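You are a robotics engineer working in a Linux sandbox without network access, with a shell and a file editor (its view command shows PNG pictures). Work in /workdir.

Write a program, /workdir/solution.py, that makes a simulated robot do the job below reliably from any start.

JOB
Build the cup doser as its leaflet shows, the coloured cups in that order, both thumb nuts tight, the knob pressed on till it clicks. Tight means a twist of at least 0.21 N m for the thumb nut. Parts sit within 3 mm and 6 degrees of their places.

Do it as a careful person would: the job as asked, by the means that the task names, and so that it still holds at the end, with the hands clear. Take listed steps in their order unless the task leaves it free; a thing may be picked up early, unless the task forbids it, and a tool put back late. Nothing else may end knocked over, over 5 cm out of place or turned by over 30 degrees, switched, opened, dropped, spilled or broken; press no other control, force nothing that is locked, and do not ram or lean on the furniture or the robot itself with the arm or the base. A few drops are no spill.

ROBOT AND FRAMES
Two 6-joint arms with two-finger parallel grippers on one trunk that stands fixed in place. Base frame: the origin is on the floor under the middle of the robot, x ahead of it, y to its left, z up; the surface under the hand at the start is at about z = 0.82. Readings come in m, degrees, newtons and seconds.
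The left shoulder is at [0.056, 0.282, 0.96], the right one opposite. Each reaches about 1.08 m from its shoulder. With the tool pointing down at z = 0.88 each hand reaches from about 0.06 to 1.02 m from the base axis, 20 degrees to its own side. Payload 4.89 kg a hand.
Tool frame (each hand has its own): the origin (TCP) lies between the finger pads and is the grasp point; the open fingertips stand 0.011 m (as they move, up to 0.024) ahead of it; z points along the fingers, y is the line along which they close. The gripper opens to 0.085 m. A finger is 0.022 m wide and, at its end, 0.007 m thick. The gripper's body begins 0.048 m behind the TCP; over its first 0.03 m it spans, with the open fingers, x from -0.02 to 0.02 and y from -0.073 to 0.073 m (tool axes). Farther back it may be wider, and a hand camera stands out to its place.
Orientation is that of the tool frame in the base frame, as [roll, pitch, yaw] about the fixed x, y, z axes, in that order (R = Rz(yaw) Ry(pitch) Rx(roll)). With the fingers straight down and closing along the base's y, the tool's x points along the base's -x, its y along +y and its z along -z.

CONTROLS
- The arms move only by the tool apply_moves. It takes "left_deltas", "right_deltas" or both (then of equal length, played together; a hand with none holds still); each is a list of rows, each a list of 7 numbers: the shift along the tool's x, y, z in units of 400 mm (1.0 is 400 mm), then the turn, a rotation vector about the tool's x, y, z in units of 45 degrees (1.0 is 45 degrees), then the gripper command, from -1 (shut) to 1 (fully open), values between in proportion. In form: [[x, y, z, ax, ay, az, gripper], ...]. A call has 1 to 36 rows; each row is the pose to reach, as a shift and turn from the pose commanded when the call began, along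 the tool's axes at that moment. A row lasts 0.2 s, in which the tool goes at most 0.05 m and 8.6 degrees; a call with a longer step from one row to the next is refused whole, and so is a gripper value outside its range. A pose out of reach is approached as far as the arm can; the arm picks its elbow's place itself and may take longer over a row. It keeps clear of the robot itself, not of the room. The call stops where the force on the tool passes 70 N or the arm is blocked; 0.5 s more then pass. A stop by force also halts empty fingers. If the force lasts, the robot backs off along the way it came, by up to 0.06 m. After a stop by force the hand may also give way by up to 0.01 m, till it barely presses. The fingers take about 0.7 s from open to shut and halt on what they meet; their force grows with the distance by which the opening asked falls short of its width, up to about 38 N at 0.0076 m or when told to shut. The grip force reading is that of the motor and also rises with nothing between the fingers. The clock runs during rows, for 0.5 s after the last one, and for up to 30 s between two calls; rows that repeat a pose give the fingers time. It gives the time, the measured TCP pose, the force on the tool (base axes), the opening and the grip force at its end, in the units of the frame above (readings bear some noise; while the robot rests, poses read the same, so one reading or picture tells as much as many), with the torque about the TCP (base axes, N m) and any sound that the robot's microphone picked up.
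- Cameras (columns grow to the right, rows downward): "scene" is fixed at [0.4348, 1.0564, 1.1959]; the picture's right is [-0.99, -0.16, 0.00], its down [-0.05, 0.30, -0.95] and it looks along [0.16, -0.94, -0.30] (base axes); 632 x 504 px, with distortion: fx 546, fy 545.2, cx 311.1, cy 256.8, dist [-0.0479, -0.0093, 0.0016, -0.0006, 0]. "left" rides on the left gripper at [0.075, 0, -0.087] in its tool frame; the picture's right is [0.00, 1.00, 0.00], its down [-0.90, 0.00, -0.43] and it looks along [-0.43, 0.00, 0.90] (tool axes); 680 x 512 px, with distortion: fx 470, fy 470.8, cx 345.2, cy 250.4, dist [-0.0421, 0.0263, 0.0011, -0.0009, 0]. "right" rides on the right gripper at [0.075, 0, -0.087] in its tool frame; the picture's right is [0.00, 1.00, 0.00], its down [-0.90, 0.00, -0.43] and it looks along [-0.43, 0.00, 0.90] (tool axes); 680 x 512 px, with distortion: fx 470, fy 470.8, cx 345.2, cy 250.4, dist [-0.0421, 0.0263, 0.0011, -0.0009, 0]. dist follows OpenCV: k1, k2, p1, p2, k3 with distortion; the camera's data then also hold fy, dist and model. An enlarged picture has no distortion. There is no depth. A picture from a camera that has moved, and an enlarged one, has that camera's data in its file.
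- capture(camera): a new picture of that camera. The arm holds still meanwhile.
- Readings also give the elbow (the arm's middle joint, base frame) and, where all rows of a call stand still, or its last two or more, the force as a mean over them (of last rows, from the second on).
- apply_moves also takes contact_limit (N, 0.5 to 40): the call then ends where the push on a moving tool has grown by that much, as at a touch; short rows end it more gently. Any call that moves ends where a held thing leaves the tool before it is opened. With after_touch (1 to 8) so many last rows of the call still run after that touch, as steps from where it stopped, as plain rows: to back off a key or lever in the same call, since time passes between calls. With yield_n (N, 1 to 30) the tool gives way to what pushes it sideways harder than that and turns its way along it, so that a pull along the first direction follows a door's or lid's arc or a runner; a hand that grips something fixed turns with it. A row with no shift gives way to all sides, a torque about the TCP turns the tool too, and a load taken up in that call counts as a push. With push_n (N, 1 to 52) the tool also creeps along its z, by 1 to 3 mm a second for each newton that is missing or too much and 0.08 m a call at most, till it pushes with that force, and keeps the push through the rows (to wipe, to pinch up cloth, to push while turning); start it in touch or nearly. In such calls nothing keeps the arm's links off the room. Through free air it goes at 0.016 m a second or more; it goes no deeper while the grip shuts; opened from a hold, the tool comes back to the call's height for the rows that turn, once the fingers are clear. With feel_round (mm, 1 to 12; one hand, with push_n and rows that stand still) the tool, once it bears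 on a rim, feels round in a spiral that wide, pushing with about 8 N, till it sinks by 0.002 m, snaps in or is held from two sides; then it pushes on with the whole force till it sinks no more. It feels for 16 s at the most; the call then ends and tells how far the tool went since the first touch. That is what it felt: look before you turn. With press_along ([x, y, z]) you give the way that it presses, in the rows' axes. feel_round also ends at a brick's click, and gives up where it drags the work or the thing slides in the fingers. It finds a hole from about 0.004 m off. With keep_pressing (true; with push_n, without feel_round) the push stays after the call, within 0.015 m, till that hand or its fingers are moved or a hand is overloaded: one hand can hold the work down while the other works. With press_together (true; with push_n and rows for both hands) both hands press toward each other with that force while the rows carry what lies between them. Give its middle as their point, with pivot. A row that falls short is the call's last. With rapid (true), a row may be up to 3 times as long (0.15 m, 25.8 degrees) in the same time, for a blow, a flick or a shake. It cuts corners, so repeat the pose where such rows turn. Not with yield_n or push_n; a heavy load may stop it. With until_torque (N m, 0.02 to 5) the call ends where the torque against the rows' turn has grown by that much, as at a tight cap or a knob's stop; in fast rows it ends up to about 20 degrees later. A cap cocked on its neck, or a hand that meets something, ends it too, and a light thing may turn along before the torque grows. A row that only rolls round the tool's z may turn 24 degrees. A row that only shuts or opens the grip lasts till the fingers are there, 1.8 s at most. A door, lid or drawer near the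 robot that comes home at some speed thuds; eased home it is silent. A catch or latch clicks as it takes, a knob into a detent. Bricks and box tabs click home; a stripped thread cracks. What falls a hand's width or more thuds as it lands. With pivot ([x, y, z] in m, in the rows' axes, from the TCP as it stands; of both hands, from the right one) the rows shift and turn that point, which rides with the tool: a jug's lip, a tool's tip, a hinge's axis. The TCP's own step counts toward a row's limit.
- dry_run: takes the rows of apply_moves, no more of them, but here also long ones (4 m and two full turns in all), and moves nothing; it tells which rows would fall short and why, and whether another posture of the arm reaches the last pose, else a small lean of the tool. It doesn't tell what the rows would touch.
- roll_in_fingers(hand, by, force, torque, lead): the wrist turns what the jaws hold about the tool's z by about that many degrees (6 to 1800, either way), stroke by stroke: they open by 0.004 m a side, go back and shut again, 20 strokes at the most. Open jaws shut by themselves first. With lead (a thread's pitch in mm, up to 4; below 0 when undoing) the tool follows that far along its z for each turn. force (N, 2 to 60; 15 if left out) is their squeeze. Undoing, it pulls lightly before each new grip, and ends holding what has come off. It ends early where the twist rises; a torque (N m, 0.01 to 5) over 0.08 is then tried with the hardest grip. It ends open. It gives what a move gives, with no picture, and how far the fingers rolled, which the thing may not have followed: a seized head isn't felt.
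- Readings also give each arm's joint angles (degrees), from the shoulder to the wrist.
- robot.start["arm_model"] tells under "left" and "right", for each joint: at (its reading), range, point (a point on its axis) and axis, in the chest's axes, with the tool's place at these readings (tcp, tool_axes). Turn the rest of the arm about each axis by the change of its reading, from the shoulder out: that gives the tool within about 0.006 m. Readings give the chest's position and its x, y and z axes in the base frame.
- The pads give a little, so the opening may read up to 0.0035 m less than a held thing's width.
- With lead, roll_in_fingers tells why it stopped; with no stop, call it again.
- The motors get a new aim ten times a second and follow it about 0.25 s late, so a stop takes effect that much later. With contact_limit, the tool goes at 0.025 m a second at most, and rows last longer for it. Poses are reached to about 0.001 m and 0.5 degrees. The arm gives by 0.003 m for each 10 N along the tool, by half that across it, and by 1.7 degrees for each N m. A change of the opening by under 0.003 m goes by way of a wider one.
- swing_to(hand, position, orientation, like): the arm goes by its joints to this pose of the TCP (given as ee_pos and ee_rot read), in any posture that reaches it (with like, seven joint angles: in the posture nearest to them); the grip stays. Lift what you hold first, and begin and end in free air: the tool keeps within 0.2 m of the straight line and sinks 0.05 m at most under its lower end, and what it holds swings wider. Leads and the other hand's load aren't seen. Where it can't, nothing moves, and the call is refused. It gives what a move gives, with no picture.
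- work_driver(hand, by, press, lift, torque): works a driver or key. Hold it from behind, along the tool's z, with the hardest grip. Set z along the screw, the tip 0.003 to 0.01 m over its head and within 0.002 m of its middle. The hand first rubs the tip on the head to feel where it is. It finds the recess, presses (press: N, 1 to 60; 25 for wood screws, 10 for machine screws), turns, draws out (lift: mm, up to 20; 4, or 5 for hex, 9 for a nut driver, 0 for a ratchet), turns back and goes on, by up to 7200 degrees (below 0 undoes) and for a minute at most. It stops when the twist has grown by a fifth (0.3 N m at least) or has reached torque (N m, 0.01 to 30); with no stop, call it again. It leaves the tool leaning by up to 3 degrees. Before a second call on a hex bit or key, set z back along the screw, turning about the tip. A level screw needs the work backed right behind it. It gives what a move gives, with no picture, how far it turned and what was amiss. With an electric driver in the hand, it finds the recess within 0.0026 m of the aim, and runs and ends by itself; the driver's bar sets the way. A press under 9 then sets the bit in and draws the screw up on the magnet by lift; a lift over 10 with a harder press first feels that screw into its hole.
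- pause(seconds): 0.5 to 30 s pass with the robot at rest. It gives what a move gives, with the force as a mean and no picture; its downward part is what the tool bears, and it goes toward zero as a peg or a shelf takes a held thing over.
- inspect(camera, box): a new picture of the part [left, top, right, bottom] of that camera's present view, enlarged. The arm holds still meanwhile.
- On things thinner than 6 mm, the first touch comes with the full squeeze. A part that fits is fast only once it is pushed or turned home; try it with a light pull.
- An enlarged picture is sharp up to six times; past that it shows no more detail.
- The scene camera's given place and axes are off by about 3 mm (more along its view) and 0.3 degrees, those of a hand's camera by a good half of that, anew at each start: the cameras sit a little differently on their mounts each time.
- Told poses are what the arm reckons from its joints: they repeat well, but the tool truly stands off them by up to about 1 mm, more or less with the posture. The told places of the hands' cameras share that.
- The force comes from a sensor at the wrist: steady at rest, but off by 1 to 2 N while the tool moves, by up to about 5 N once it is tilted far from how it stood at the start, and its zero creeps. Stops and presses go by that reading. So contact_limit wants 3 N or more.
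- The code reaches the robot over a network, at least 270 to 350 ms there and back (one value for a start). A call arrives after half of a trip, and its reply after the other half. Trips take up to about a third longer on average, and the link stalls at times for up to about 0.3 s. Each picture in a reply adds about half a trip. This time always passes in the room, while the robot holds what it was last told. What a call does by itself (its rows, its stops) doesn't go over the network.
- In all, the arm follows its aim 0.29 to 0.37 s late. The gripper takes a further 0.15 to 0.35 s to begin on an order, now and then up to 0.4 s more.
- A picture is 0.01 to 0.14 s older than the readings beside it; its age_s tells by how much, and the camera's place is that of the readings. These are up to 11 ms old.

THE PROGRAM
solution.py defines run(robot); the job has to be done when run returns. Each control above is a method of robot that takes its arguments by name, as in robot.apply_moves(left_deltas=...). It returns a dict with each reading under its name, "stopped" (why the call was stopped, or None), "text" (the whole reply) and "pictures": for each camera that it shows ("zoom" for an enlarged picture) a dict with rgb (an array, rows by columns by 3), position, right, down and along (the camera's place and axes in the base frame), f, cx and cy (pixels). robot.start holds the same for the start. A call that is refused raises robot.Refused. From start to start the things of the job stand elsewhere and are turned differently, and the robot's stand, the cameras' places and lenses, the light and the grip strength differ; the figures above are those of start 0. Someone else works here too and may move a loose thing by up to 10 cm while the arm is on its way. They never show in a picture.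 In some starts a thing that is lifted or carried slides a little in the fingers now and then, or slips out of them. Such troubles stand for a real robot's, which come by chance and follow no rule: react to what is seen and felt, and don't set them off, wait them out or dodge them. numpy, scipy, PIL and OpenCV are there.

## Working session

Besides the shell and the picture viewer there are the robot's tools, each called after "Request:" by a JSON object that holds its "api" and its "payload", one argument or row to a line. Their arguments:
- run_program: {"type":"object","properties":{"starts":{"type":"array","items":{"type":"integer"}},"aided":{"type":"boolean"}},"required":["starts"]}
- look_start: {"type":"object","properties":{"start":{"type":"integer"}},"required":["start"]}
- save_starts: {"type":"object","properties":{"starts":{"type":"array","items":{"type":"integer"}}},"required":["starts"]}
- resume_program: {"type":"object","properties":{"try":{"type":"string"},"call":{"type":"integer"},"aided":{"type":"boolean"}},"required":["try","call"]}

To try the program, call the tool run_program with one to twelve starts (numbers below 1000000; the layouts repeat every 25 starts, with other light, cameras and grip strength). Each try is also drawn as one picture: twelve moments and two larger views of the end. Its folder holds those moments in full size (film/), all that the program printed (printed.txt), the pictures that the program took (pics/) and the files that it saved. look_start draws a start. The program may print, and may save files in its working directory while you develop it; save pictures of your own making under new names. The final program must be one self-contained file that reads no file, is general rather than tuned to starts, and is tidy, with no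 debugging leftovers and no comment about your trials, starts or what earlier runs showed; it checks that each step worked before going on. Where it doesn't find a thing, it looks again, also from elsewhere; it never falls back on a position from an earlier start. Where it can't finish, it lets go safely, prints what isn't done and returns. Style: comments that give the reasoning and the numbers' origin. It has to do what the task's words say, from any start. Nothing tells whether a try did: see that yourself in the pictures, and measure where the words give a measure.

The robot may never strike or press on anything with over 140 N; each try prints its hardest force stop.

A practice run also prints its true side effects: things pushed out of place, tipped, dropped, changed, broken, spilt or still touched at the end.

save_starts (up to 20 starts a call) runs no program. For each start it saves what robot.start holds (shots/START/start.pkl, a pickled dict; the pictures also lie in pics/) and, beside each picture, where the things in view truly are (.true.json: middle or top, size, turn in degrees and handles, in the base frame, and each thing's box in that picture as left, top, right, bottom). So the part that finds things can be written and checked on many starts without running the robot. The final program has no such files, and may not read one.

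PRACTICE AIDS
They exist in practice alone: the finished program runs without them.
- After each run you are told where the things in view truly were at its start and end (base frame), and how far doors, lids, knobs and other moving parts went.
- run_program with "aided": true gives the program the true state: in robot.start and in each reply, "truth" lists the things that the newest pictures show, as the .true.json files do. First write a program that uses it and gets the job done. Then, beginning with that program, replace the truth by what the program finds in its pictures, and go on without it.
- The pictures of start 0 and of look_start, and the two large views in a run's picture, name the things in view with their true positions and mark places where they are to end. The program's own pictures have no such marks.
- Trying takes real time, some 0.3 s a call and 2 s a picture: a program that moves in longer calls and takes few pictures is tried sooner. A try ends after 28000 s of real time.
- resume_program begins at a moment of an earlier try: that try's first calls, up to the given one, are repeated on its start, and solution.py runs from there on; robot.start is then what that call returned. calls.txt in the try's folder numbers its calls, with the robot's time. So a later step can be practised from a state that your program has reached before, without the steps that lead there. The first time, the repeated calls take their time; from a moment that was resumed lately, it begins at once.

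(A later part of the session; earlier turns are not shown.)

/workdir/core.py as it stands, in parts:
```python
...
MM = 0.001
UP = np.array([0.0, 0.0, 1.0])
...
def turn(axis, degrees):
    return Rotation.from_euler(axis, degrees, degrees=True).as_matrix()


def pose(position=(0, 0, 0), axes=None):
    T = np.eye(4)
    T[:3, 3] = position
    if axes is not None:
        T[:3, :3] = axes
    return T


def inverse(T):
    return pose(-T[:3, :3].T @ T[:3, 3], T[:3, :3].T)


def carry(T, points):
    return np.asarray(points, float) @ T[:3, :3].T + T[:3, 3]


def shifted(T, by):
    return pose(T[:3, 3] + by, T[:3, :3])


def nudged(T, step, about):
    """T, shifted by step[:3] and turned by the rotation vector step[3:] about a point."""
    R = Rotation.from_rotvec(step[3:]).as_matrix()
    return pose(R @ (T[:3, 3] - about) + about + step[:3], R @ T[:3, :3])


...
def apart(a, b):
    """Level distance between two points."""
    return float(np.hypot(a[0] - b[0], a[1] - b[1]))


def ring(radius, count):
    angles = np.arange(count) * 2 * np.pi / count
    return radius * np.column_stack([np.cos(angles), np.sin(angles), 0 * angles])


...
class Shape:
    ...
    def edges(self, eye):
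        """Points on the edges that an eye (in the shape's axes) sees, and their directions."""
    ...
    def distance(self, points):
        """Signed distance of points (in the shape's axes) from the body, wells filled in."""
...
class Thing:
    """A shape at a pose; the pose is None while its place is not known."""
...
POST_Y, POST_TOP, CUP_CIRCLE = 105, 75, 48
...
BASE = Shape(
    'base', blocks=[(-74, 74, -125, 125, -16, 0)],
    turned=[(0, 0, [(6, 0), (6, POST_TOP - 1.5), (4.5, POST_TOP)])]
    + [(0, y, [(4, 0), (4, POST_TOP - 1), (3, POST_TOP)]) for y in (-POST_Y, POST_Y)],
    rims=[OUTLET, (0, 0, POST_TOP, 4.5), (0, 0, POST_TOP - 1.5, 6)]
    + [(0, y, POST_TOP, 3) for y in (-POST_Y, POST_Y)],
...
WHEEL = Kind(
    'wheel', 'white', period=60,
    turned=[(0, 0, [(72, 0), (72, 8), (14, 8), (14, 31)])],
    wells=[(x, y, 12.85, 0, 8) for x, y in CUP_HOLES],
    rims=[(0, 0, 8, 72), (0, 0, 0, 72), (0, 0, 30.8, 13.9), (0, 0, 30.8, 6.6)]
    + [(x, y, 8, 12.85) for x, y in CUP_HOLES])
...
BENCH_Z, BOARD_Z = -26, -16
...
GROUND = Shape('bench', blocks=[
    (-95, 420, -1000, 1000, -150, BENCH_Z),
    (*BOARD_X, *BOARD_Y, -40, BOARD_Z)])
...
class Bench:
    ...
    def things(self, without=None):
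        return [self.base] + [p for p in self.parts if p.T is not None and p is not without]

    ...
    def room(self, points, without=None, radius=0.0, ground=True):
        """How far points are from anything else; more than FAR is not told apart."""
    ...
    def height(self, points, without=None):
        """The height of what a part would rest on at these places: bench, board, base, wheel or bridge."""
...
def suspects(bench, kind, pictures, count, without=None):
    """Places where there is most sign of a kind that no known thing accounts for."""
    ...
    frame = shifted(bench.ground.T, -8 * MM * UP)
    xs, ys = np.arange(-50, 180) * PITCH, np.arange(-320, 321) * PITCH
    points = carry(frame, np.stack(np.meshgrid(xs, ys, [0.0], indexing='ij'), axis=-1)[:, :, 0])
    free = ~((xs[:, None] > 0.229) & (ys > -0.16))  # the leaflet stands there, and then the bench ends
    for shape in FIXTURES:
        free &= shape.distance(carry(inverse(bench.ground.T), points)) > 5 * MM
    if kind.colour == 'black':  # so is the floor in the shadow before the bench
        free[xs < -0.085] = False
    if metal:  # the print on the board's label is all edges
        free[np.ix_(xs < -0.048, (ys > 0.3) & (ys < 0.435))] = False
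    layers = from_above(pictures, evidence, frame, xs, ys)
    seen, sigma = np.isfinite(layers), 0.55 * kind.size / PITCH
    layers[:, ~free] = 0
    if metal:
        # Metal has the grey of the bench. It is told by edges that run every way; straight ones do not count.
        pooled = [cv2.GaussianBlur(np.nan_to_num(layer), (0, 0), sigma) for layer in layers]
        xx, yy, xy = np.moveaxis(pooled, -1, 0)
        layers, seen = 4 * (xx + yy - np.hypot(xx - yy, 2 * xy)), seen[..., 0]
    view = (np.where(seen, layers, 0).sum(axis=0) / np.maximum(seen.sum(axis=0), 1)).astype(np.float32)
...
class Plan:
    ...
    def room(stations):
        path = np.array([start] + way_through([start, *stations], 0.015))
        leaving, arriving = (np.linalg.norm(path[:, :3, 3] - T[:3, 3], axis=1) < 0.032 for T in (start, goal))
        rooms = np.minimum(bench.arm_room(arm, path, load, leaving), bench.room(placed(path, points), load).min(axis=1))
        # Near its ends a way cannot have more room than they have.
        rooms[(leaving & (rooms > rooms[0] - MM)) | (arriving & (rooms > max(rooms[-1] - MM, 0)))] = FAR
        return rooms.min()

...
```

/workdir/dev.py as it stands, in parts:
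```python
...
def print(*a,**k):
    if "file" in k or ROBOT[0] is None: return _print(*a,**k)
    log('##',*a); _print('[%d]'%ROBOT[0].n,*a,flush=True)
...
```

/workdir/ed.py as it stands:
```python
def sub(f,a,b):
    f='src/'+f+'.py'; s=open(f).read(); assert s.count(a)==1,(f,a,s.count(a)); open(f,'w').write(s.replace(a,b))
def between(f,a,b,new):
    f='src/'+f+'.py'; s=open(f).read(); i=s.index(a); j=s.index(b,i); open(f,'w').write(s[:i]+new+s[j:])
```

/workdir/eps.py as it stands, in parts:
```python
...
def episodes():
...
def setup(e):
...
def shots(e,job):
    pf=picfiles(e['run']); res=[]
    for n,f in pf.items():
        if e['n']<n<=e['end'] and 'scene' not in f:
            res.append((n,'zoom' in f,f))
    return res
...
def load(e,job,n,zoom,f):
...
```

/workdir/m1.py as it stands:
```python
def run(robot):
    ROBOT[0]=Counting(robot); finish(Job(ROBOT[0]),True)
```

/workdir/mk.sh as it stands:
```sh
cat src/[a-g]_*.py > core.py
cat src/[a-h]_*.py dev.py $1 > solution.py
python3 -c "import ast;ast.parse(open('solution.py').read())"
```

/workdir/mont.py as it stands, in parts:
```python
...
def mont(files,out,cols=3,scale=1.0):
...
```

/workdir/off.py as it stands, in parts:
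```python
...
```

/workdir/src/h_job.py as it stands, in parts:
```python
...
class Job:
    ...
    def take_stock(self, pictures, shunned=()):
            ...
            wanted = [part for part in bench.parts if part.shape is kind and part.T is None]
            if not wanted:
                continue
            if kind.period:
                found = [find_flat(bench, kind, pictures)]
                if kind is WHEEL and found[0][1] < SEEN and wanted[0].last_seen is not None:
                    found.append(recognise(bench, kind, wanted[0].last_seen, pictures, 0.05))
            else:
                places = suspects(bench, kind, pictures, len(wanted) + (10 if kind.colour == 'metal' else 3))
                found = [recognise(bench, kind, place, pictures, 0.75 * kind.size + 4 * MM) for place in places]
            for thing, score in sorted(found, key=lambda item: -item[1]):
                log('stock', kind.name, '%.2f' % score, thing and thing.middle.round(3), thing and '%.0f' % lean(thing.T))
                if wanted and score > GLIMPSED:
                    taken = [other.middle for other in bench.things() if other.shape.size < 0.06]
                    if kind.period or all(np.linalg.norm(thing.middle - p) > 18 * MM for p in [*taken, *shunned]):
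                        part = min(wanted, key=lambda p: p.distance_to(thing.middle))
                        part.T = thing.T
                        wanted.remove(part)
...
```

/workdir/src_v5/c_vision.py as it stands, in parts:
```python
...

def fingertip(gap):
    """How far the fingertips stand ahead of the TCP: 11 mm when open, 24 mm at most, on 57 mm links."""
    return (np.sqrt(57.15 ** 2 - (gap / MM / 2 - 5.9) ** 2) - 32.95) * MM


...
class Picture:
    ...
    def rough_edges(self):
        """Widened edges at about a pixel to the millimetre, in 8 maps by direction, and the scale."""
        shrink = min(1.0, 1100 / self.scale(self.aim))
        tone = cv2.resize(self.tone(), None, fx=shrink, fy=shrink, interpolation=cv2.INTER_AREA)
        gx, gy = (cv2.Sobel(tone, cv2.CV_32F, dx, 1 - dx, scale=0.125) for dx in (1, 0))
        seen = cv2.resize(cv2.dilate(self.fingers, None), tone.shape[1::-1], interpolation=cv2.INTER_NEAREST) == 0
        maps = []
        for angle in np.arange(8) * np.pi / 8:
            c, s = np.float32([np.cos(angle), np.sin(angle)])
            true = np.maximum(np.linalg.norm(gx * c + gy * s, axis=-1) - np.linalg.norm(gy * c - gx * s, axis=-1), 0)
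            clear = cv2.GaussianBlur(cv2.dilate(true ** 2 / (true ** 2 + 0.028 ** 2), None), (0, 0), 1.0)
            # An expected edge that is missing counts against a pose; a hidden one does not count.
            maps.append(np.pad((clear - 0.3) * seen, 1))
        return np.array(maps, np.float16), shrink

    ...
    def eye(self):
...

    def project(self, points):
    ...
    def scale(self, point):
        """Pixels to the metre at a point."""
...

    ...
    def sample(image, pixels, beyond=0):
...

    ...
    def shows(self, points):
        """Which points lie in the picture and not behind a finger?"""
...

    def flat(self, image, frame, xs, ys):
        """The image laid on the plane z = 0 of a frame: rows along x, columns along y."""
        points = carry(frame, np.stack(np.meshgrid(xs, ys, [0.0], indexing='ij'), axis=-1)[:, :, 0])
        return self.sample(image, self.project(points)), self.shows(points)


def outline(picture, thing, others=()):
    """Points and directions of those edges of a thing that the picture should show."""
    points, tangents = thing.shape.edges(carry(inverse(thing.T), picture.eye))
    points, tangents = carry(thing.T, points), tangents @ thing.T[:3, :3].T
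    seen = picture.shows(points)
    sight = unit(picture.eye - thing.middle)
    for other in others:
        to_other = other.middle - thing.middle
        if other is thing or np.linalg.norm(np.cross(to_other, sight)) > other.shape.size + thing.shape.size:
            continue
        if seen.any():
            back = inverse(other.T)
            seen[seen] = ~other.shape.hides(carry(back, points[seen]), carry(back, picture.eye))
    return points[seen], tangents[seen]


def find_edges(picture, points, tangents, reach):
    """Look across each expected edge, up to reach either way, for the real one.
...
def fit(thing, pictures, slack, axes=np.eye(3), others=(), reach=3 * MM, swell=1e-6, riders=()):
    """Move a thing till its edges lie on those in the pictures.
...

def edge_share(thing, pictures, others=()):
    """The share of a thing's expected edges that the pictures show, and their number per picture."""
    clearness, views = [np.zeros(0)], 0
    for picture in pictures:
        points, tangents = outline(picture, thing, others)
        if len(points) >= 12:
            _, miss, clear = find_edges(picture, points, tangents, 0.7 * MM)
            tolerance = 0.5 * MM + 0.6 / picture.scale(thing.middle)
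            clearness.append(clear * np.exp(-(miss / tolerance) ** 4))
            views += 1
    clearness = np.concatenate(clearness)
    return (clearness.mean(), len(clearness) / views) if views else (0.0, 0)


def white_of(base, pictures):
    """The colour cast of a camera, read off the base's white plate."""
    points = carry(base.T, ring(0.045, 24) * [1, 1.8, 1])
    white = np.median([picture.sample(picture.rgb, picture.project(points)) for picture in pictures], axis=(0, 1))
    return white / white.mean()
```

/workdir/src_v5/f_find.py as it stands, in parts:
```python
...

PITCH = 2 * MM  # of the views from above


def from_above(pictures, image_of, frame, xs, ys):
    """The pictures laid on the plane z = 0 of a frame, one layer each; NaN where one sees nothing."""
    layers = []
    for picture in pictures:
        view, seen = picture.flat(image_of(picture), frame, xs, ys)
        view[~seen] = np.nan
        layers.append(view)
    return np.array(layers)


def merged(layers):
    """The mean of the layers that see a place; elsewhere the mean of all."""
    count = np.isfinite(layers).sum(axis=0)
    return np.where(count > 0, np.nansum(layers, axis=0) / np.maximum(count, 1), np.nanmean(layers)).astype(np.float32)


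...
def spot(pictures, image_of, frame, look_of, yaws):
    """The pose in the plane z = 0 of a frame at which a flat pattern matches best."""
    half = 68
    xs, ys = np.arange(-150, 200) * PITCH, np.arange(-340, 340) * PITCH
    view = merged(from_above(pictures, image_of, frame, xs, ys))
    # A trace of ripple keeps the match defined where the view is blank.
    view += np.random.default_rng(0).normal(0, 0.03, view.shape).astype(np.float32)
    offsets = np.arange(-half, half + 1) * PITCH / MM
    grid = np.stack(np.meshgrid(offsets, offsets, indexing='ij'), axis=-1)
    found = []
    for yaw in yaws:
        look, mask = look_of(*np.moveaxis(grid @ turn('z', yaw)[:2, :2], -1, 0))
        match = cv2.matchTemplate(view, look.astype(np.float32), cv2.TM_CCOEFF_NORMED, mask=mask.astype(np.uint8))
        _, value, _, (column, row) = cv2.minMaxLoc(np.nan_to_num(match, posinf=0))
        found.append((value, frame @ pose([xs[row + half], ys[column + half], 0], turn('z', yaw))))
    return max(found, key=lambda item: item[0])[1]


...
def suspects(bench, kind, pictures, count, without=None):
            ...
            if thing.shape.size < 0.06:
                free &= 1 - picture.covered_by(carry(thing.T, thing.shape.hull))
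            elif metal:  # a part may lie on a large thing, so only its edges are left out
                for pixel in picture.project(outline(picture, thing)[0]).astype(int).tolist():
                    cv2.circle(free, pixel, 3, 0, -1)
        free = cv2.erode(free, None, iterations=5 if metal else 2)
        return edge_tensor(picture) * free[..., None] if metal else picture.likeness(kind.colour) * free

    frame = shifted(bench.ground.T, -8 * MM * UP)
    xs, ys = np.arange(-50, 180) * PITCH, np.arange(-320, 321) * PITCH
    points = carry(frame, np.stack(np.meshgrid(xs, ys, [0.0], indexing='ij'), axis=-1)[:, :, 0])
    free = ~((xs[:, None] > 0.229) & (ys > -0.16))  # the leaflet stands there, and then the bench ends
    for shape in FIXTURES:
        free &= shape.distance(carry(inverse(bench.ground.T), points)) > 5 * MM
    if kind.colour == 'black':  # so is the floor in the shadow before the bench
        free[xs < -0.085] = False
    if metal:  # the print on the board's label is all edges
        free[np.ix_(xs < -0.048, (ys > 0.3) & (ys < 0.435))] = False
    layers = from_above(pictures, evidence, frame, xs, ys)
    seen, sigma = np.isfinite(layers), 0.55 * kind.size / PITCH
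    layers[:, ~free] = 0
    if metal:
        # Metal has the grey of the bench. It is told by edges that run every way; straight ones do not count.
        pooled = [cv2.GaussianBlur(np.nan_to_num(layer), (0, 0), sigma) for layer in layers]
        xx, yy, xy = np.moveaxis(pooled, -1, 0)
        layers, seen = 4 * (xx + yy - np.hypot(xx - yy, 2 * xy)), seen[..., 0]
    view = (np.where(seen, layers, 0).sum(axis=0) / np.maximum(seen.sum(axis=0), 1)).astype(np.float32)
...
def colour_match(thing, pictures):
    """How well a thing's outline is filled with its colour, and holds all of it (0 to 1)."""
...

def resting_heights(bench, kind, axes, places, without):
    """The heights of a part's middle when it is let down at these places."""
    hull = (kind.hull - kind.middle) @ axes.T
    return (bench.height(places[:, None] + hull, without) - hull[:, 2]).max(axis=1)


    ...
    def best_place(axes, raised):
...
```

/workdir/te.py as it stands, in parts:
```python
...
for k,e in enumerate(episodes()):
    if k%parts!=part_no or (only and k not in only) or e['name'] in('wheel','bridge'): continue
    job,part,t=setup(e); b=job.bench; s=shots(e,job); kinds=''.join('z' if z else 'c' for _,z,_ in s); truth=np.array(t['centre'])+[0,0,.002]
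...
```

```bash
cd /workdir && sort -n -s /tmp/te_old_*.txt | awk '{printf "%s%s", $0, (NR%2? " | ":"\n")}' | cut -c1-200
```

```text
0 S collar true 0.85 false 0.02 err 1.9 lean 1/180 cpu 4 | 0 N collar score 0.00 err 119.2 (aim 116) lean 90/180 cpu 3
0 C collar score 0.92 err 1.2 (aim 3) lean 1/180 cpu 1 | 2 S spacer true 0.69 false 0.19 err 0.8 lean 0/0 cpu 5
2 C spacer score 0.72 err 0.8 (aim 2) lean 0/0 cpu 0 | 3 S thumb_nut true 0.75 false 0.43 err 2.8 lean 180/180 cpu 21
3 C thumb_nut score 0.74 err 1.5 (aim 5) lean 178/180 cpu 1 | 4 S knob true 0.00 false 0.17 err inf lean -/0 cpu 26
4 N knob score 0.10 err 81.5 (aim 83) lean 27/0 cpu 5 | 4 C knob score 0.78 err 0.6 (aim 4) lean 1/0 cpu 1
5 S feed_throat true 0.73 false 0.33 err 2.0 lean 68/68 cpu 95 | 5 C feed_throat score 0.76 err 0.7 (aim 2) lean 68/68 cpu 1
6 S collar true 0.82 false 0.00 err 2.1 lean 2/0 cpu 2 | 6 C collar score 0.93 err 0.9 (aim 2) lean 1/0 cpu 0
7 C red_cup score 0.94 err 0.9 (aim 2) lean 1/0 cpu 1 | 8 S spacer true 0.71 false 0.12 err 1.2 lean 0/0 cpu 14
8 C spacer score 0.84 err 1.2 (aim 2) lean 0/0 cpu 0 | 9 S spacer true 0.49 false 0.14 err 2.9 lean 88/90 cpu 6
9 C spacer score 0.59 err 0.9 (aim 2) lean 91/90 cpu 0 | 11 S thumb_nut true 0.77 false 0.72 err 2.5 lean 177/180 cpu 103
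11 C thumb_nut score 0.79 err 2.0 (aim 5) lean 178/180 cpu 0 | 12 S feed_throat true 0.83 false 0.43 err 1.6 lean 0/0 cpu 82
12 C feed_throat score 0.86 err 1.6 (aim 5) lean 0/0 cpu 1 | 13 S spacer true 0.70 false 0.03 err 1.9 lean 0/0 cpu 7
13 C spacer score 0.82 err 1.3 (aim 4) lean 0/0 cpu 1 | 15 S collar true 0.90 false 0.00 err 1.0 lean 0/0 cpu 4
15 C collar score 0.92 err 1.4 (aim 3) lean 1/0 cpu 1 | 17 S spacer true 0.80 false 0.12 err 1.4 lean 0/0 cpu 11
17 C spacer score 0.75 err 1.0 (aim 2) lean 0/0 cpu 0 | 18 S spacer true 0.76 false 0.02 err 1.5 lean 0/0 cpu 12
18 C spacer score 0.84 err 1.3 (aim 3) lean 0/0 cpu 0 | 20 S knob true 0.80 false 0.17 err 1.2 lean 1/0 cpu 17
20 C knob score 0.91 err 1.3 (aim 2) lean 1/0 cpu 0 | 21 S red_cup true 0.68 false 0.00 err 1.0 lean 84/83 cpu 2
21 C red_cup score 0.87 err 0.9 (aim 3) lean 83/83 cpu 1 | 22 S thumb_nut true 0.83 false 0.43 err 0.8 lean 1/0 cpu 24
22 C thumb_nut score 0.84 err 0.9 (aim 4) lean 1/0 cpu 0 | 23 S green_cup true 0.65 false 0.00 err 1.5 lean 24/22 cpu 38
24 S green_cup true 0.49 false 0.00 err 1.5 lean 128/121 cpu 4 | 24 C green_cup score 0.42 err 5.0 (aim 4) lean 132/121 cpu 2
25 S thumb_nut true 0.74 false 0.40 err 0.9 lean 0/0 cpu 26 | 25 C thumb_nut score 0.85 err 1.4 (aim 3) lean 1/0 cpu 1
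26 S feed_throat true 0.78 false 0.12 err 0.9 lean 0/0 cpu 116 | 26 C feed_throat score 0.84 err 1.5 (aim 2) lean 0/0 cpu 1
27 S collar true 0.88 false 0.00 err 0.7 lean 1/0 cpu 2 | 27 C collar score 0.88 err 0.8 (aim 3) lean 1/0 cpu 0
29 S spacer true 0.52 false 0.06 err 2.0 lean 90/90 cpu 10 | 29 C spacer score 0.74 err 0.6 (aim 2) lean 90/90 cpu 0
32 S green_cup true 0.69 false 0.00 err 2.1 lean 83/83 cpu 4 | 32 C green_cup score 0.81 err 1.4 (aim 4) lean 83/83 cpu 1
34 S collar true 0.90 false 0.00 err 1.1 lean 1/0 cpu 2 | 34 C collar score 0.80 err 0.9 (aim 2) lean 1/0 cpu 0
36 S red_cup true 0.64 false 0.00 err 1.3 lean 84/83 cpu 2 | 36 C red_cup score 0.83 err 0.9 (aim 3) lean 84/83 cpu 1
40 S thumb_nut true 0.00 false 0.41 err 899.2 lean -/180 cpu 38 | 40 N thumb_nut score 0.52 err 894.5 (aim 899) lean 110/180 cpu 5
41 S green_cup true 0.74 false 0.00 err 0.5 lean 70/70 cpu 7 | 41 C green_cup score 0.78 err 0.9 (aim 2) lean 68/70 cpu 1
41 N green_cup score 0.00 err 104.5 (aim 104) lean 1/70 cpu 1 | 43 S green_cup true 0.79 false 0.00 err 2.9 lean 1/0 cpu 2
43 C green_cup score 0.86 err 2.3 (aim 3) lean 0/0 cpu 0 | 44 S spacer true 0.57 false 0.11 err 2.3 lean 0/0 cpu 7
44 C spacer score 0.85 err 2.2 (aim 5) lean 0/0 cpu 0 | 45 S thumb_nut true 0.76 false 0.39 err 2.8 lean 3/0 cpu 23
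45 C thumb_nut score 0.83 err 2.3 (aim 3) lean 1/0 cpu 0 | 46 S knob true 0.85 false 0.17 err 2.6 lean 1/0 cpu 25
46 N knob score 0.01 err 180.4 (aim 171) lean 62/0 cpu 5 | 46 C knob score 0.93 err 2.4 (aim 4) lean 1/0 cpu 1
48 S collar true 0.83 false 0.00 err 1.2 lean 1/0 cpu 3 | 48 C collar score 0.94 err 1.1 (aim 1) lean 1/0 cpu 1
50 S thumb_nut true 0.71 false 0.50 err 1.6 lean 2/0 cpu 23 | 50 C thumb_nut score 0.81 err 1.0 (aim 3) lean 1/0 cpu 1
```

```bash
cd /workdir && cat > /tmp/e1.py <<'E'
from ed import *
f='src/c_vision.py'
between(f,'    def flat(self, image, frame, xs, ys):','def outline(picture','''
''')
sub(f,'''            maps.append(np.pad((clear - 0.3) * seen, 1))
        return np.array(maps, np.float16), shrink''','''            maps.append(np.pad(np.where(seen, 250 * clear, NEUTRAL), 2, constant_values=NEUTRAL))
        return np.array(maps, np.uint8), shrink''')
sub(f,'''def fingertip(gap):''','''NEUTRAL = 75  # in the maps of rough edges, which go up to 250


def fingertip(gap):''')
between(f,'def edge_share(','def white_of','''def edge_share(thing, pictures, others=(), evenly=False):
    """The share of a thing's expected edges that the pictures show, and their number per picture.

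    A long straight edge nearby matches a good share, but all of it runs one way. So, judged
    evenly, the direction that does worst counts for half.
    """
    marks = []
    for picture in pictures:
        points, tangents = outline(picture, thing, others)
        if len(points) >= 12:
            across, miss, clear = find_edges(picture, points, tangents, 0.7 * MM)
            tolerance = 0.5 * MM + 0.6 / picture.scale(thing.middle)
            marks.append((across, clear * np.exp(-(miss / tolerance) ** 4)))
    if not marks:
        return 0.0, 0
    across, clear = (np.concatenate(column) for column in zip(*marks))
    share = clear.mean()
    if evenly:
        unseen = 0.03 * len(clear) * np.eye(3)  # along the line of sight no edge tells anything
        ratio = np.linalg.solve(across.T @ across + unseen, (clear * across.T) @ across + share * unseen)
        share = np.sqrt(share * np.linalg.eigvals(ratio).real.min())
    return share, len(clear) / len(marks)


''')
f='src/f_find.py'
between(f,'def from_above(','def merged','''def grid(*ranges):
    return np.stack(np.meshgrid(*ranges, indexing='ij'), axis=-1)


def from_above(pictures, image_of, points):
    """What the pictures show at a grid of points, one layer each; NaN where one sees nothing."""
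    layers = np.array([picture.sample(image_of(picture), picture.project(points)) for picture in pictures])
    layers[~np.array([picture.shows(points) for picture in pictures])] = np.nan
    return layers


''')
sub(f,'from_above(pictures, image_of, frame, xs, ys))','from_above(pictures, image_of, carry(frame, grid(xs, ys, [0.0])[:, :, 0])))')
sub(f,'''    grid = np.stack(np.meshgrid(offsets, offsets, indexing='ij'), axis=-1)
''','')
sub(f,'np.moveaxis(grid @ turn','np.moveaxis(grid(offsets, offsets) @ turn')
sub(f,'''    frame = shifted(bench.ground.T, -8 * MM * UP)
''','')
sub(f,'''    points = carry(frame, np.stack(np.meshgrid(xs, ys, [0.0], indexing='ij'), axis=-1)[:, :, 0])
''','''    points = carry(bench.ground.T, grid(xs, ys, [0.0])[:, :, 0])
    points[..., 2] = bench.height(points, without) + 8 * MM
''')
sub(f,'from_above(pictures, evidence, frame, xs, ys)','from_above(pictures, evidence, points)')
s=open(f).read(); i=s.index('def resting_heights(')
open(f,'w').write(s[:i]+'''def best_place(kind, axes, middles, pictures):
    """Of many places for the middle of a part so turned, the one where most of its edges show: merit and pose."""
    centre = middles.mean(axis=0)
    T, merits = pose(centre - axes @ kind.middle, axes), np.zeros(len(middles))
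    for picture in pictures:
        points, tangents = kind.edges(carry(inverse(T), picture.eye))
        points = carry(T, points)
        pixels = picture.project(points)
        dx, dy = (picture.project(points + MM * tangents @ axes.T) - pixels).T
        directions = np.round(np.arctan2(dx, -dy) * 8 / np.pi).astype(int) % 8
        # The outline is slid over the maps as a whole, so each of its points adds a patch of them.
        maps, shrink = picture.rough_edges
        slides = np.round((picture.project(middles) - picture.project(centre)) * shrink).astype(int)
        first, size = slides.min(axis=0), np.ptp(slides, axis=0) + 1
        total = np.zeros(size[::-1], np.float32)
        for direction, at in zip(directions, (pixels + 0.5) * shrink + 1.5 + first + (size - 1) / 2):
            total += cv2.getRectSubPix(maps[direction], size.tolist(), at.tolist())
        column, row = (slides - first).T
        merits += (total[row, column] - NEUTRAL * len(points)) / np.sqrt(len(points))
    return merits.max(), shifted(T, middles[merits.argmax()] - centre)


def recognise(bench, kind, near, pictures, spread, without=None):
    """The pose of a round part near a point that the pictures bear out best, and how well (0 to 1)."""
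    pictures = [p for p in pictures if p.shows(near[None])[0]]
    if not pictures:
        return None, 0.0
    others, offsets = bench.things(without), np.arange(-spread, spread + 1e-6, 2 * MM)

    def judged(T, perched=False, reach=2.5):
        thing = fit(Thing(kind, T), pictures, (4, 4, 4, 8, 8, 8), others=others, reach=reach * MM)
        share, count = edge_share(thing, pictures, others, evenly=True)
        # A part neither floats nor sinks into the bench, but it may lean on another or dip into a hole.
        hull = carry(thing.T, np.vstack([kind.hull, kind.skin]))
        astray = max(bench.room(hull, without).min(), -GROUND.distance(carry(inverse(bench.ground.T), hull)).min())
        match = colour_match(thing, pictures) / (1 if perched else 1 + (max(astray - 1.5 * MM, 0) / (5 * MM)) ** 2)
        # Of two poses that fit equally well, the one that explains more edges is the better.
        return (share - 0.3) * np.sqrt(count) * match, thing, share * match

    def best_of(leans, yaw_step, low, high):
        """The likeliest poses with these leans and with the lowest point between two heights."""
        found, places = [], [*near[:2], 0] + grid(offsets, offsets, np.arange(low, high + MM, 2 * MM)).reshape(-1, 3)
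        for angle in leans:
            if angle <= 90 or not kind.two_ended:
                drop = ((kind.hull - kind.middle) @ turn('y', angle)[2]).min()
                rough = sorted((best_place(kind, turn('z', yaw) @ turn('y', angle), places - drop * UP, pictures)
                                for yaw in (range(0, 360, yaw_step) if angle % 180 else [0])), key=lambda r: -r[0])
                found += rough[:1] + [r for r in rough if r[1][:3, 2] @ rough[0][1][:3, 2] < 0][:1]
        return [judged(T @ pose(axes=turn('z', spin)))
                for _, T in sorted(found, key=lambda r: -r[0])[:4] for spin in range(0, kind.period or 1, 5)]

    def best():
        return max(found, key=lambda item: item[0])

    heights = bench.height(near + np.vstack([ring(share * (spread + kind.size / 2), 12) for share in (0.5, 1)]), without)
    low, high = heights.min(), min(heights.max(), heights.min() + SLAB)
    if kind is WHEEL:  # leaning on the pins; it is large, so the angles are tried finely
        found = best_of(range(15, 66, 5), 10, low, high)
        return best()[1:]
    found = best_of((0, 180, kind.lying), 15, low, high)
    if without:  # the pose that it was last seen in
        found.append(judged(without.T))
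    found += [judged(T, True) for shape, T in bench.perches if shape is kind and apart(T[:3, 3], near) < spread + 0.03]
    # On a step, such as the board's edge, a part may lean at any angle.
    aslant = (15, 30, 45, 60, 90, 105, 120, 140, 160)
    if high > low:
        found += best_of(aslant, 20, low, high)
    if any(part.shape is kind and part.last_seen is not None for part in bench.parts):
        # It has fallen, so it may lie anyhow, and on the doser at any height.
        if BASE.distance(carry(inverse(bench.base.T), near) * [1, 1, 0]) < 0.01:
            for low in np.arange(bench.at(0, 0, BOARD_Z)[2], bench.at(0, 0, POST_TOP)[2], SLAB):
                if best()[2] < SURE:
                    found += best_of((0, 180, kind.lying, *aslant), 20, low, low + SLAB)
        for step in np.random.default_rng(0).normal(size=(24, 6)) * np.repeat([3 * MM, np.radians(9)], 3):
            if 0.15 < best()[2] < SURE:
                found.append(judged(nudged(best()[1].T, step, best()[1].middle), reach=4))
    return best()[1:]


''')
sub(f,'''PITCH = 2 * MM  # of the views from above
''','''PITCH = 2 * MM  # of the views from above
SLAB = 24 * MM  # within such a range of heights a part looks about the same size
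SURE = 0.6
''')
E
PYTHONPATH=. python3 /tmp/e1.py; cat ed.py; sh mk.sh m1.py; sed -n '/def shows/,/^def outline/p' src/c_vision.py; (OMP_NUM_THREADS=1 timeout 500 python3 te.py a 0 2 40 52 24 4 12 & OMP_NUM_THREADS=1 timeout 500 python3 te.py a 1 2 47 71 75 77 83; wait) 2>&1 | tail; sort -n -s /tmp/te_a_*.txt
```

```text
def sub(f,a,b):
    f='src/'+f+'.py'; s=open(f).read(); assert s.count(a)==1,(f,a,s.count(a)); open(f,'w').write(s.replace(a,b))
def between(f,a,b,new):
    f='src/'+f+'.py'; s=open(f).read(); i=s.index(a); j=s.index(b,i); open(f,'w').write(s[:i]+new+s[j:])
    def shows(self, points):
        """Which points lie in the picture and not behind a finger?"""
        pixels = self.project(points)
        inside = ((pixels > 3) & (pixels < np.array(self.rgb.shape[1::-1]) - 4)).all(axis=-1)
        between = np.abs(carry(inverse(self.tool), points)[..., 1]) < self.gap / 2 + 0.5 * MM
        return inside & (between | (self.sample(self.fingers, pixels) == 0))

    def flat(self, image, frame, xs, ys):
        """The image laid on the plane z = 0 of a frame: rows along x, columns along y."""
        points = carry(frame, np.stack(np.meshgrid(xs, ys, [0.0], indexing='ij'), axis=-1)[:, :, 0])
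        return self.sample(image, self.project(points)), self.shows(points)


def outline(picture, thing, others=()):
4 S knob true 0.00 false 0.17 err inf lean -/0 cpu 25
4 N knob score 0.10 err 81.5 (aim 83) lean 27/0 cpu 5
4 C knob score 0.78 err 0.6 (aim 4) lean 1/0 cpu 1
12 S feed_throat true 0.83 false 0.43 err 1.6 lean 0/0 cpu 90
12 C feed_throat score 0.86 err 1.6 (aim 5) lean 0/0 cpu 1
24 S green_cup true 0.49 false 0.00 err 1.5 lean 128/121 cpu 4
24 C green_cup score 0.42 err 5.0 (aim 4) lean 132/121 cpu 1
40 S thumb_nut true 0.00 false 0.41 err 899.2 lean -/180 cpu 34
40 N thumb_nut score 0.52 err 894.5 (aim 899) lean 110/180 cpu 4
47 S feed_throat true 0.22 false 0.23 err inf lean 105/97 cpu 150
47 N feed_throat score 0.09 err 352.0 (aim 352) lean 134/97 cpu 2
47 N feed_throat score 0.23 err 224.0 (aim 216) lean 67/97 cpu 1
52 S feed_throat true 0.00 false 0.37 err 184.6 lean -/30 cpu 135
52 C feed_throat score 0.38 err 4.2 (aim 15) lean 30/30 cpu 9
52 N feed_throat score 0.31 err 185.6 (aim 182) lean 66/30 cpu 1
52 N feed_throat score 0.32 err 88.4 (aim 94) lean 106/30 cpu 10
71 S thumb_nut true 0.00 false 0.50 err 89.9 lean -/0 cpu 36
71 N thumb_nut score 0.54 err 86.4 (aim 90) lean 64/0 cpu 4
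75 S feed_throat true 0.00 false 0.39 err 219.3 lean -/88 cpu 132
75 N feed_throat score 0.23 err 231.4 (aim 218) lean 70/88 cpu 1
75 N feed_throat score 0.00 err 65.8 (aim 60) lean 54/88 cpu 9
75 N feed_throat score 0.01 err 266.2 (aim 266) lean 1/88 cpu 2
77 S green_cup true 0.25 false 0.00 err inf lean 107/107 cpu 27
77 N green_cup score 0.00 err 47.0 (aim 40) lean 133/107 cpu 5
77 C green_cup score 0.33 err 9.5 (aim 7) lean 102/107 cpu 5Traceback (most recent call last):
  File "/tmp/e1.py", line 3, in <module>
    between(f,'    def flat(self, image, frame, xs, ys):','def outline(picture','''
    ~~~~~~~^^^^^^^^^^^^^^^^^^^^^^^^^^^^^^^^^^^^^^^^^^^^^^^^^^^^^^^^^^^^^^^^^^^^^^^^
    ''')
    ^^^^
  File "/workdir/ed.py", line 4, in between
    f='src/'+f+'.py'; s=open(f).read(); i=s.index(a); j=s.index(b,i); open(f,'w').write(s[:i]+new+s[j:])
                        ~~~~^^^
FileNotFoundError: [Errno 2] No such file or directory: 'src/src/c_vision.py.py'
```

```bash
cd /workdir && cp /tmp/te_a_0.txt /tmp/base_0.txt; cp /tmp/te_a_1.txt /tmp/base_1.txt; sed -i "s#^f='src/c_vision.py'#f='c_vision'#; s#^f='src/f_find.py'#f='f_find'#; s#^s=open(f).read(); i=s.index('def resting_heights(')#f='src/f_find.py'; s=open(f).read(); i=s.index('def resting_heights(')#" /tmp/e1.py && PYTHONPATH=. python3 /tmp/e1.py && sh mk.sh m1.py && (OMP_NUM_THREADS=1 timeout 550 python3 te.py a 0 2 40 52 24 4 12 & OMP_NUM_THREADS=1 timeout 550 python3 te.py a 1 2 47 71 75 77 83; wait) 2>&1 | tail; sort -n -s /tmp/te_a_*.txt
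```

```text
4 S knob true 0.00 false 0.17 err inf lean -/0 cpu 25
4 N knob score 0.10 err 81.5 (aim 83) lean 27/0 cpu 5
4 C knob score 0.78 err 0.6 (aim 4) lean 1/0 cpu 1
12 S feed_throat true 0.83 false 0.43 err 1.6 lean 0/0 cpu 90
12 C feed_throat score 0.86 err 1.6 (aim 5) lean 0/0 cpu 1
24 S green_cup true 0.49 false 0.00 err 1.5 lean 128/121 cpu 4
24 C green_cup score 0.42 err 5.0 (aim 4) lean 132/121 cpu 1
40 S thumb_nut true 0.00 false 0.41 err 899.2 lean -/180 cpu 34
40 N thumb_nut score 0.52 err 894.5 (aim 899) lean 110/180 cpu 4
47 S feed_throat true 0.22 false 0.23 err inf lean 105/97 cpu 150
47 N feed_throat score 0.09 err 352.0 (aim 352) lean 134/97 cpu 2
47 N feed_throat score 0.23 err 224.0 (aim 216) lean 67/97 cpu 1
52 S feed_throat true 0.00 false 0.37 err 184.6 lean -/30 cpu 135
52 C feed_throat score 0.38 err 4.2 (aim 15) lean 30/30 cpu 9
52 N feed_throat score 0.31 err 185.6 (aim 182) lean 66/30 cpu 1
52 N feed_throat score 0.32 err 88.4 (aim 94) lean 106/30 cpu 10
71 S thumb_nut true 0.00 false 0.50 err 89.9 lean -/0 cpu 36
71 N thumb_nut score 0.54 err 86.4 (aim 90) lean 64/0 cpu 4
75 S feed_throat true 0.00 false 0.39 err 219.3 lean -/88 cpu 132
75 N feed_throat score 0.23 err 231.4 (aim 218) lean 70/88 cpu 1
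75 N feed_throat score 0.00 err 65.8 (aim 60) lean 54/88 cpu 9
75 N feed_throat score 0.01 err 266.2 (aim 266) lean 1/88 cpu 2
77 S green_cup true 0.25 false 0.00 err inf lean 107/107 cpu 27
77 N green_cup score 0.00 err 47.0 (aim 40) lean 133/107 cpu 5
77 C green_cup score 0.33 err 9.5 (aim 7) lean 102/107 cpu 5Traceback (most recent call last):
  File "/tmp/e1.py", line 142, in <module>
    sub(f,'''PITCH = 2 * MM  # of the views from above
    ~~~^^^^^^^^^^^^^^^^^^^^^^^^^^^^^^^^^^^^^^^^^^^^^^^
    ''','''PITCH = 2 * MM  # of the views from above
    ^^^^^^^^^^^^^^^^^^^^^^^^^^^^^^^^^^^^^^^^^^^^^^^^
    SLAB = 24 * MM  # within such a range of heights a part looks about the same size
    ^^^^^^^^^^^^^^^^^^^^^^^^^^^^^^^^^^^^^^^^^^^^^^^^^^^^^^^^^^^^^^^^^^^^^^^^^^^^^^^^^
    SURE = 0.6
    ^^^^^^^^^^
    ''')
    ^^^^
  File "/workdir/ed.py", line 2, in sub
    f='src/'+f+'.py'; s=open(f).read(); assert s.count(a)==1,(f,a,s.count(a)); open(f,'w').write(s.replace(a,b))
                        ~~~~^^^
FileNotFoundError: [Errno 2] No such file or directory: 'src/src/f_find.py.py'
```

```bash
cd /workdir && PYTHONPATH=. python3 - <<'E'
from ed import *
sub('f_find','''PITCH = 2 * MM  # of the views from above
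''','''PITCH = 2 * MM  # of the views from above
SLAB = 24 * MM  # within such a range of heights a part looks about the same size
SURE = 0.6
''')
E
rm /tmp/te_a_*; sh mk.sh m1.py && (OMP_NUM_THREADS=1 timeout 550 python3 te.py a 0 2 40 52 24 4 12 & OMP_NUM_THREADS=1 timeout 550 python3 te.py a 1 2 47 71 75 77 83; wait) 2>&1 | tail; sort -n -s /tmp/te_a_*.txt
```

```text
4 S knob true 0.80 false 0.14 err 0.6 lean 1/0 cpu 23
4 N knob score 0.00 err 78.8 (aim 83) lean 47/0 cpu 5
4 C knob score 0.76 err 0.6 (aim 4) lean 1/0 cpu 1
12 S feed_throat true 0.79 false 0.39 err 1.6 lean 0/0 cpu 37
12 C feed_throat score 0.85 err 1.6 (aim 5) lean 0/0 cpu 1
24 S green_cup true 0.72 false 0.00 err 0.9 lean 121/121 cpu 7
24 C green_cup score 0.79 err 1.1 (aim 4) lean 121/121 cpu 2
40 S thumb_nut true 0.00 false 0.52 err 1041.5 lean -/180 cpu 48
40 N thumb_nut score 0.37 err 891.6 (aim 899) lean 110/180 cpu 7
47 S feed_throat true 0.64 false 0.37 err 2.6 lean 97/97 cpu 89
47 N feed_throat score 0.01 err 344.7 (aim 352) lean 90/97 cpu 2
47 N feed_throat score 0.00 err 227.6 (aim 216) lean 1/97 cpu 1
52 S feed_throat true 0.00 false 0.06 err inf lean -/30 cpu 71
52 C feed_throat score 0.73 err 1.2 (aim 15) lean 30/30 cpu 3
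52 N feed_throat score 0.00 err 188.0 (aim 182) lean 1/30 cpu 1
52 N feed_throat score 0.00 err 79.9 (aim 94) lean 90/30 cpu 9
71 S thumb_nut true 0.00 false 0.47 err 107.2 lean -/0 cpu 47
71 N thumb_nut score 0.42 err 95.4 (aim 90) lean 68/0 cpu 7
75 S feed_throat true 0.61 false 0.05 err 1.2 lean 89/88 cpu 92
75 N feed_throat score 0.05 err 236.4 (aim 218) lean 57/88 cpu 1
75 N feed_throat score 0.01 err 59.9 (aim 60) lean 3/88 cpu 10
75 N feed_throat score 0.05 err 254.8 (aim 266) lean 108/88 cpu 2
77 S green_cup true 0.66 false 0.00 err 0.8 lean 107/107 cpu 4
77 N green_cup score 0.00 err 47.3 (aim 40) lean 141/107 cpu 7
77 C green_cup score 0.74 err 0.4 (aim 7) lean 107/107 cpu 3
83 S feed_throat true 0.00 false 0.24 err inf lean -/29 cpu 76
83 C feed_throat score 0.75 err 1.1 (aim 14) lean 29/29 cpu 3
83 N feed_throat score 0.12 err 195.3 (aim 185) lean 110/29 cpu 2
83 N feed_throat score 0.02 err 225.2 (aim 207) lean 179/29 cpu 2
```

```bash
cd /workdir && cat > t14.py <<'E'
from eps import *
from mont import mont
import sys
E=episodes(); ims=[]
for k in map(int,sys.argv[1:]):
    e=E[k]; job,part,t=setup(e); b=job.bench; s=shots(e,job); kinds=''.join('z' if z else 'c' for _,z,_ in s); i=kinds.find('ccc')
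    pics=[load(e,job,*x) for x in s[i:i+3]]; truth=np.array(t['centre'])
    pl=suspects(b,part.shape,pics,11); B=inverse(b.base.T)
    print(k,'truth',(carry(B,truth)/MM).round(),[(carry(B,p)/MM).round().astype(int).tolist() for p in pl])
    th,sc=recognise(b,part.shape,part.last_seen,pics,0.75*part.shape.size+4*MM); print(' from last seen %.2f'%sc,(carry(B,th.middle)/MM).round(),(carry(B,part.last_seen)/MM).round())
    th,sc=recognise(b,part.shape,truth,pics,0.75*part.shape.size+4*MM); print(' from truth %.2f'%sc,(carry(B,th.middle)/MM).round())
    for p in pics:
        im=p.rgb[...,::-1].copy()
        for j,q in enumerate(pl): cv2.circle(im,tuple(p.project(q).astype(int).tolist()),5,(0,0,255),2)
        ims.append(im[::-1,::-1])
mont(ims,'/tmp/a.jpg',3,0.7)
E
python3 t14.py 71 52
```

```text
71 truth [-17. -49.  65.] [[-64, -76, 8], [142, -88, -8], [-66, -96, 8], [164, -148, -18], [220, -146, -18], [-66, -56, 8], [138, 88, -8], [-84, -148, -18], [-64, -116, 8], [134, -46, -8], [94, -90, -8]]
 from last seen 0.76 [ -4. -50.  35.] [-15. -49. 160.]
 from truth 0.75 [ -4. -50.  35.]
52 truth [  1. -39.  83.] [[184, -140, -18], [132, -94, -8], [-64, -80, 8], [128, 86, -8], [140, -138, -8], [146, -52, -8], [228, -146, -18], [-62, -124, 8], [102, -58, -8], [98, -122, -8], [28, -302, -8]]
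 from last seen 0.66 [ -0. -39.  85.] [ -3. -61. 209.]
 from truth 0.65 [ -0. -39.  85.]
```

View /tmp/a.jpg

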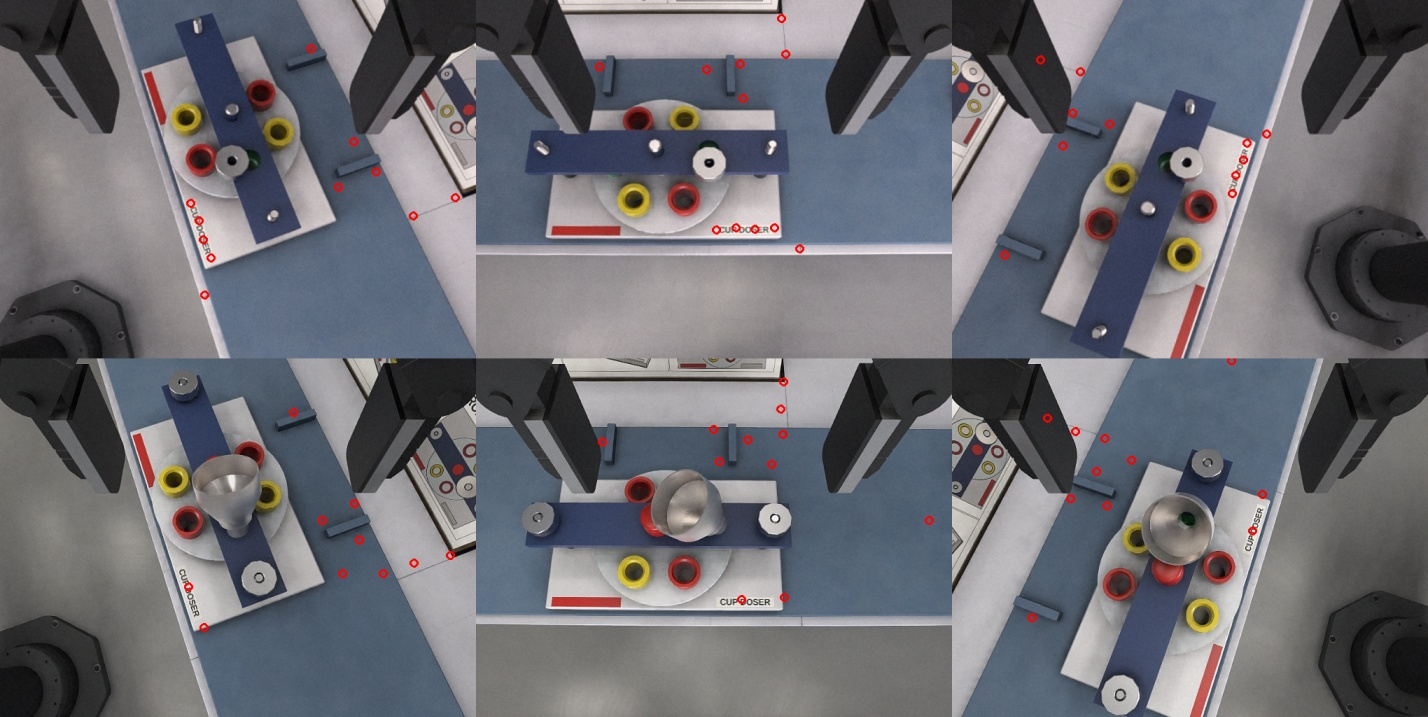

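```bash
cd /workdir && PYTHONPATH=. python3 - <<'E'
from ed import *
sub('f_find','''    if metal:  # the print on the board's label is all edges
        free[np.ix_(xs < -0.048, (ys > 0.3) & (ys < 0.435))] = False
''','''    if metal:  # the print on the labels of board and base is all edges
        free[np.ix_(xs < -0.048, (ys > 0.3) & (ys < 0.435))] = False
        free[np.ix_((xs > -0.074) & (xs < -0.056), (ys > -0.118) & (ys < -0.054))] = False
''')
sub('f_find','''        return (share - 0.3) * np.sqrt(count) * match, thing, share * match
''','''        return (share - 0.3) * np.sqrt(count) * match, thing, share * match * min(count / 50, 1)
''')
sub('f_find','''            for low in np.arange(bench.at(0, 0, BOARD_Z)[2], bench.at(0, 0, POST_TOP)[2], SLAB):
''','''            for low in np.arange(bench.at(0, 0, BOARD_Z)[2], bench.at(0, 0, POST_TOP)[2], SLAB)[::-1]:
''')
sub('c_vision','''    evenly, the direction that does worst counts for half.''','''    evenly, the share is that of the direction that does worst.''')
sub('c_vision','''share = np.sqrt(share * np.linalg.eigvals(ratio).real.min())''','''share = np.linalg.eigvals(ratio).real.min()''')
sub('h_job','''                places = suspects(bench, kind, pictures, len(wanted) + (10 if kind.colour == 'metal' else 3))
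''','''                places = suspects(bench, kind, pictures, len(wanted) + (8 if kind.colour == 'metal' else 3))
                places += [part.last_seen for part in wanted if part.last_seen is not None]
''')
E
sed -i "s/    if k%parts!=part_no or (only and k not in only) or e\['name'\] in('wheel','bridge'): continue/    if (k not in only if only else k%parts!=part_no) or e['name'] in('wheel','bridge'): continue/" te.py
rm /tmp/te_a_*; sh mk.sh m1.py && (OMP_NUM_THREADS=1 python3 te.py a 0 2 & OMP_NUM_THREADS=1 python3 te.py a 1 2; wait) 2>&1 | tail; sort -n -s /tmp/te_a_*.txt | wc -l
```

```text
Still running in the background as job /tmp/bash_jobs.1000/3d1c37ce4659 (pid 17433).
```

```bash
cd /workdir && cat > tes.py <<'E'
import sys,glob,numpy as np
L=sorted((l.split() for f in glob.glob('/tmp/te_%s_*.txt'%sys.argv[1]) for l in open(f)),key=lambda l:int(l[0]))
S=[l for l in L if l[1]=='S']; C=[l for l in L if l[1]=='C']; N=[l for l in L if l[1]=='N']
print('S',len(S),np.percentile([float(l[4]) for l in S],[0,10,50]),'cpu',sum(float(l[-1]) for l in S)); print('C',len(C),np.percentile([float(l[4]) for l in C],[0,10,50]))
for l in S:
    if float(l[4])<.55 or float(l[6])>.33 or float(l[8])>4: print(' '.join(l))
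for l in C:
    if float(l[4])<.65 or float(l[6])>2.7: print(' '.join(l))
for l in N:
    if float(l[4])>.2: print(' '.join(l))
E
python3 tes.py a
```

```text
S 59 [0.    0.544 0.7  ] cpu 996.0
C 57 [0.58  0.692 0.79 ]
9 S spacer true 0.40 false 0.37 err 2.8 lean 89/90 cpu 20
11 S thumb_nut true 0.75 false 0.55 err 2.3 lean 177/180 cpu 44
25 S thumb_nut true 0.73 false 0.47 err 0.9 lean 0/0 cpu 11
29 S spacer true 0.50 false 0.14 err 1.7 lean 90/90 cpu 11
40 S thumb_nut true 0.00 false 0.41 err 1041.5 lean -/180 cpu 18
44 S spacer true 0.52 false 0.03 err 2.3 lean 0/0 cpu 9
50 S thumb_nut true 0.63 false 0.40 err 1.5 lean 3/0 cpu 16
56 S feed_throat true 0.00 false 0.34 err 964.6 lean -/68 cpu 51
63 S spacer true 0.41 false 0.51 err 1.3 lean 90/90 cpu 14
9 C spacer score 0.58 err 0.9 (aim 2) lean 91/90 cpu 2
63 C spacer score 0.61 err 1.1 (aim 3) lean 90/90 cpu 0
```

```bash
cd /workdir && PYTHONPATH=. python3 - <<'E'
from ed import *
sub('f_find',"edge_share(thing, pictures, others, evenly=True)","edge_share(thing, pictures, others, evenly=kind.colour == 'metal')")
E
sh mk.sh m1.py; cat t5.py; ls runs/027_start101 | head -20 | tr '\n' ' '; head -c 600 runs/027_start101/printed.txt
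```

```text
from off import *
import sys,time
for run in sorted(glob.glob('runs/01[78]*'))[int(sys.argv[1])::int(sys.argv[2])]:
    c0=sorted(glob.glob(run+'/c*.pkl'))[0]; job=restore(None,c0); n0=int(c0[-7:-4]); b=job.bench
    ref=[(p.shape,p.T) for p in b.parts]; pics=[]
    for n,f in picfiles(run).items():
        if n<=n0:
            p,_=picture(run,n,job)
            if abs(abs(tool_angles(p.tool)[0])-90)<1 or abs(abs(tool_angles(p.tool)[0])-60)<1: pics.append(p)
    for p in b.parts: p.T=None
    t=time.time(); job.take_stock(pics); bad=[]
    for p in b.parts:
        d=min([np.linalg.norm(p.middle-carry(T,k.middle)) for k,T in ref if k is p.shape and T is not None] or [9]) if p.T is not None else -1
        if d<0 or d>3*MM: bad.append((p.shape.name,round(d,3)))
    print(run,len(pics),'%.0fs'%(time.time()-t),bad,'refmissing',[k.name for k,T in ref if T is None],flush=True)
c038.pkl c059.pkl c079.pkl c100.pkl c120.pkl c140.pkl c160.pkl c181.pkl c218.pkl c238.pkl c258.pkl c278.pkl c330.pkl c386.pkl c422.pkl calls.txt film film.png log.txt o043a.jpg [446] Done.
```

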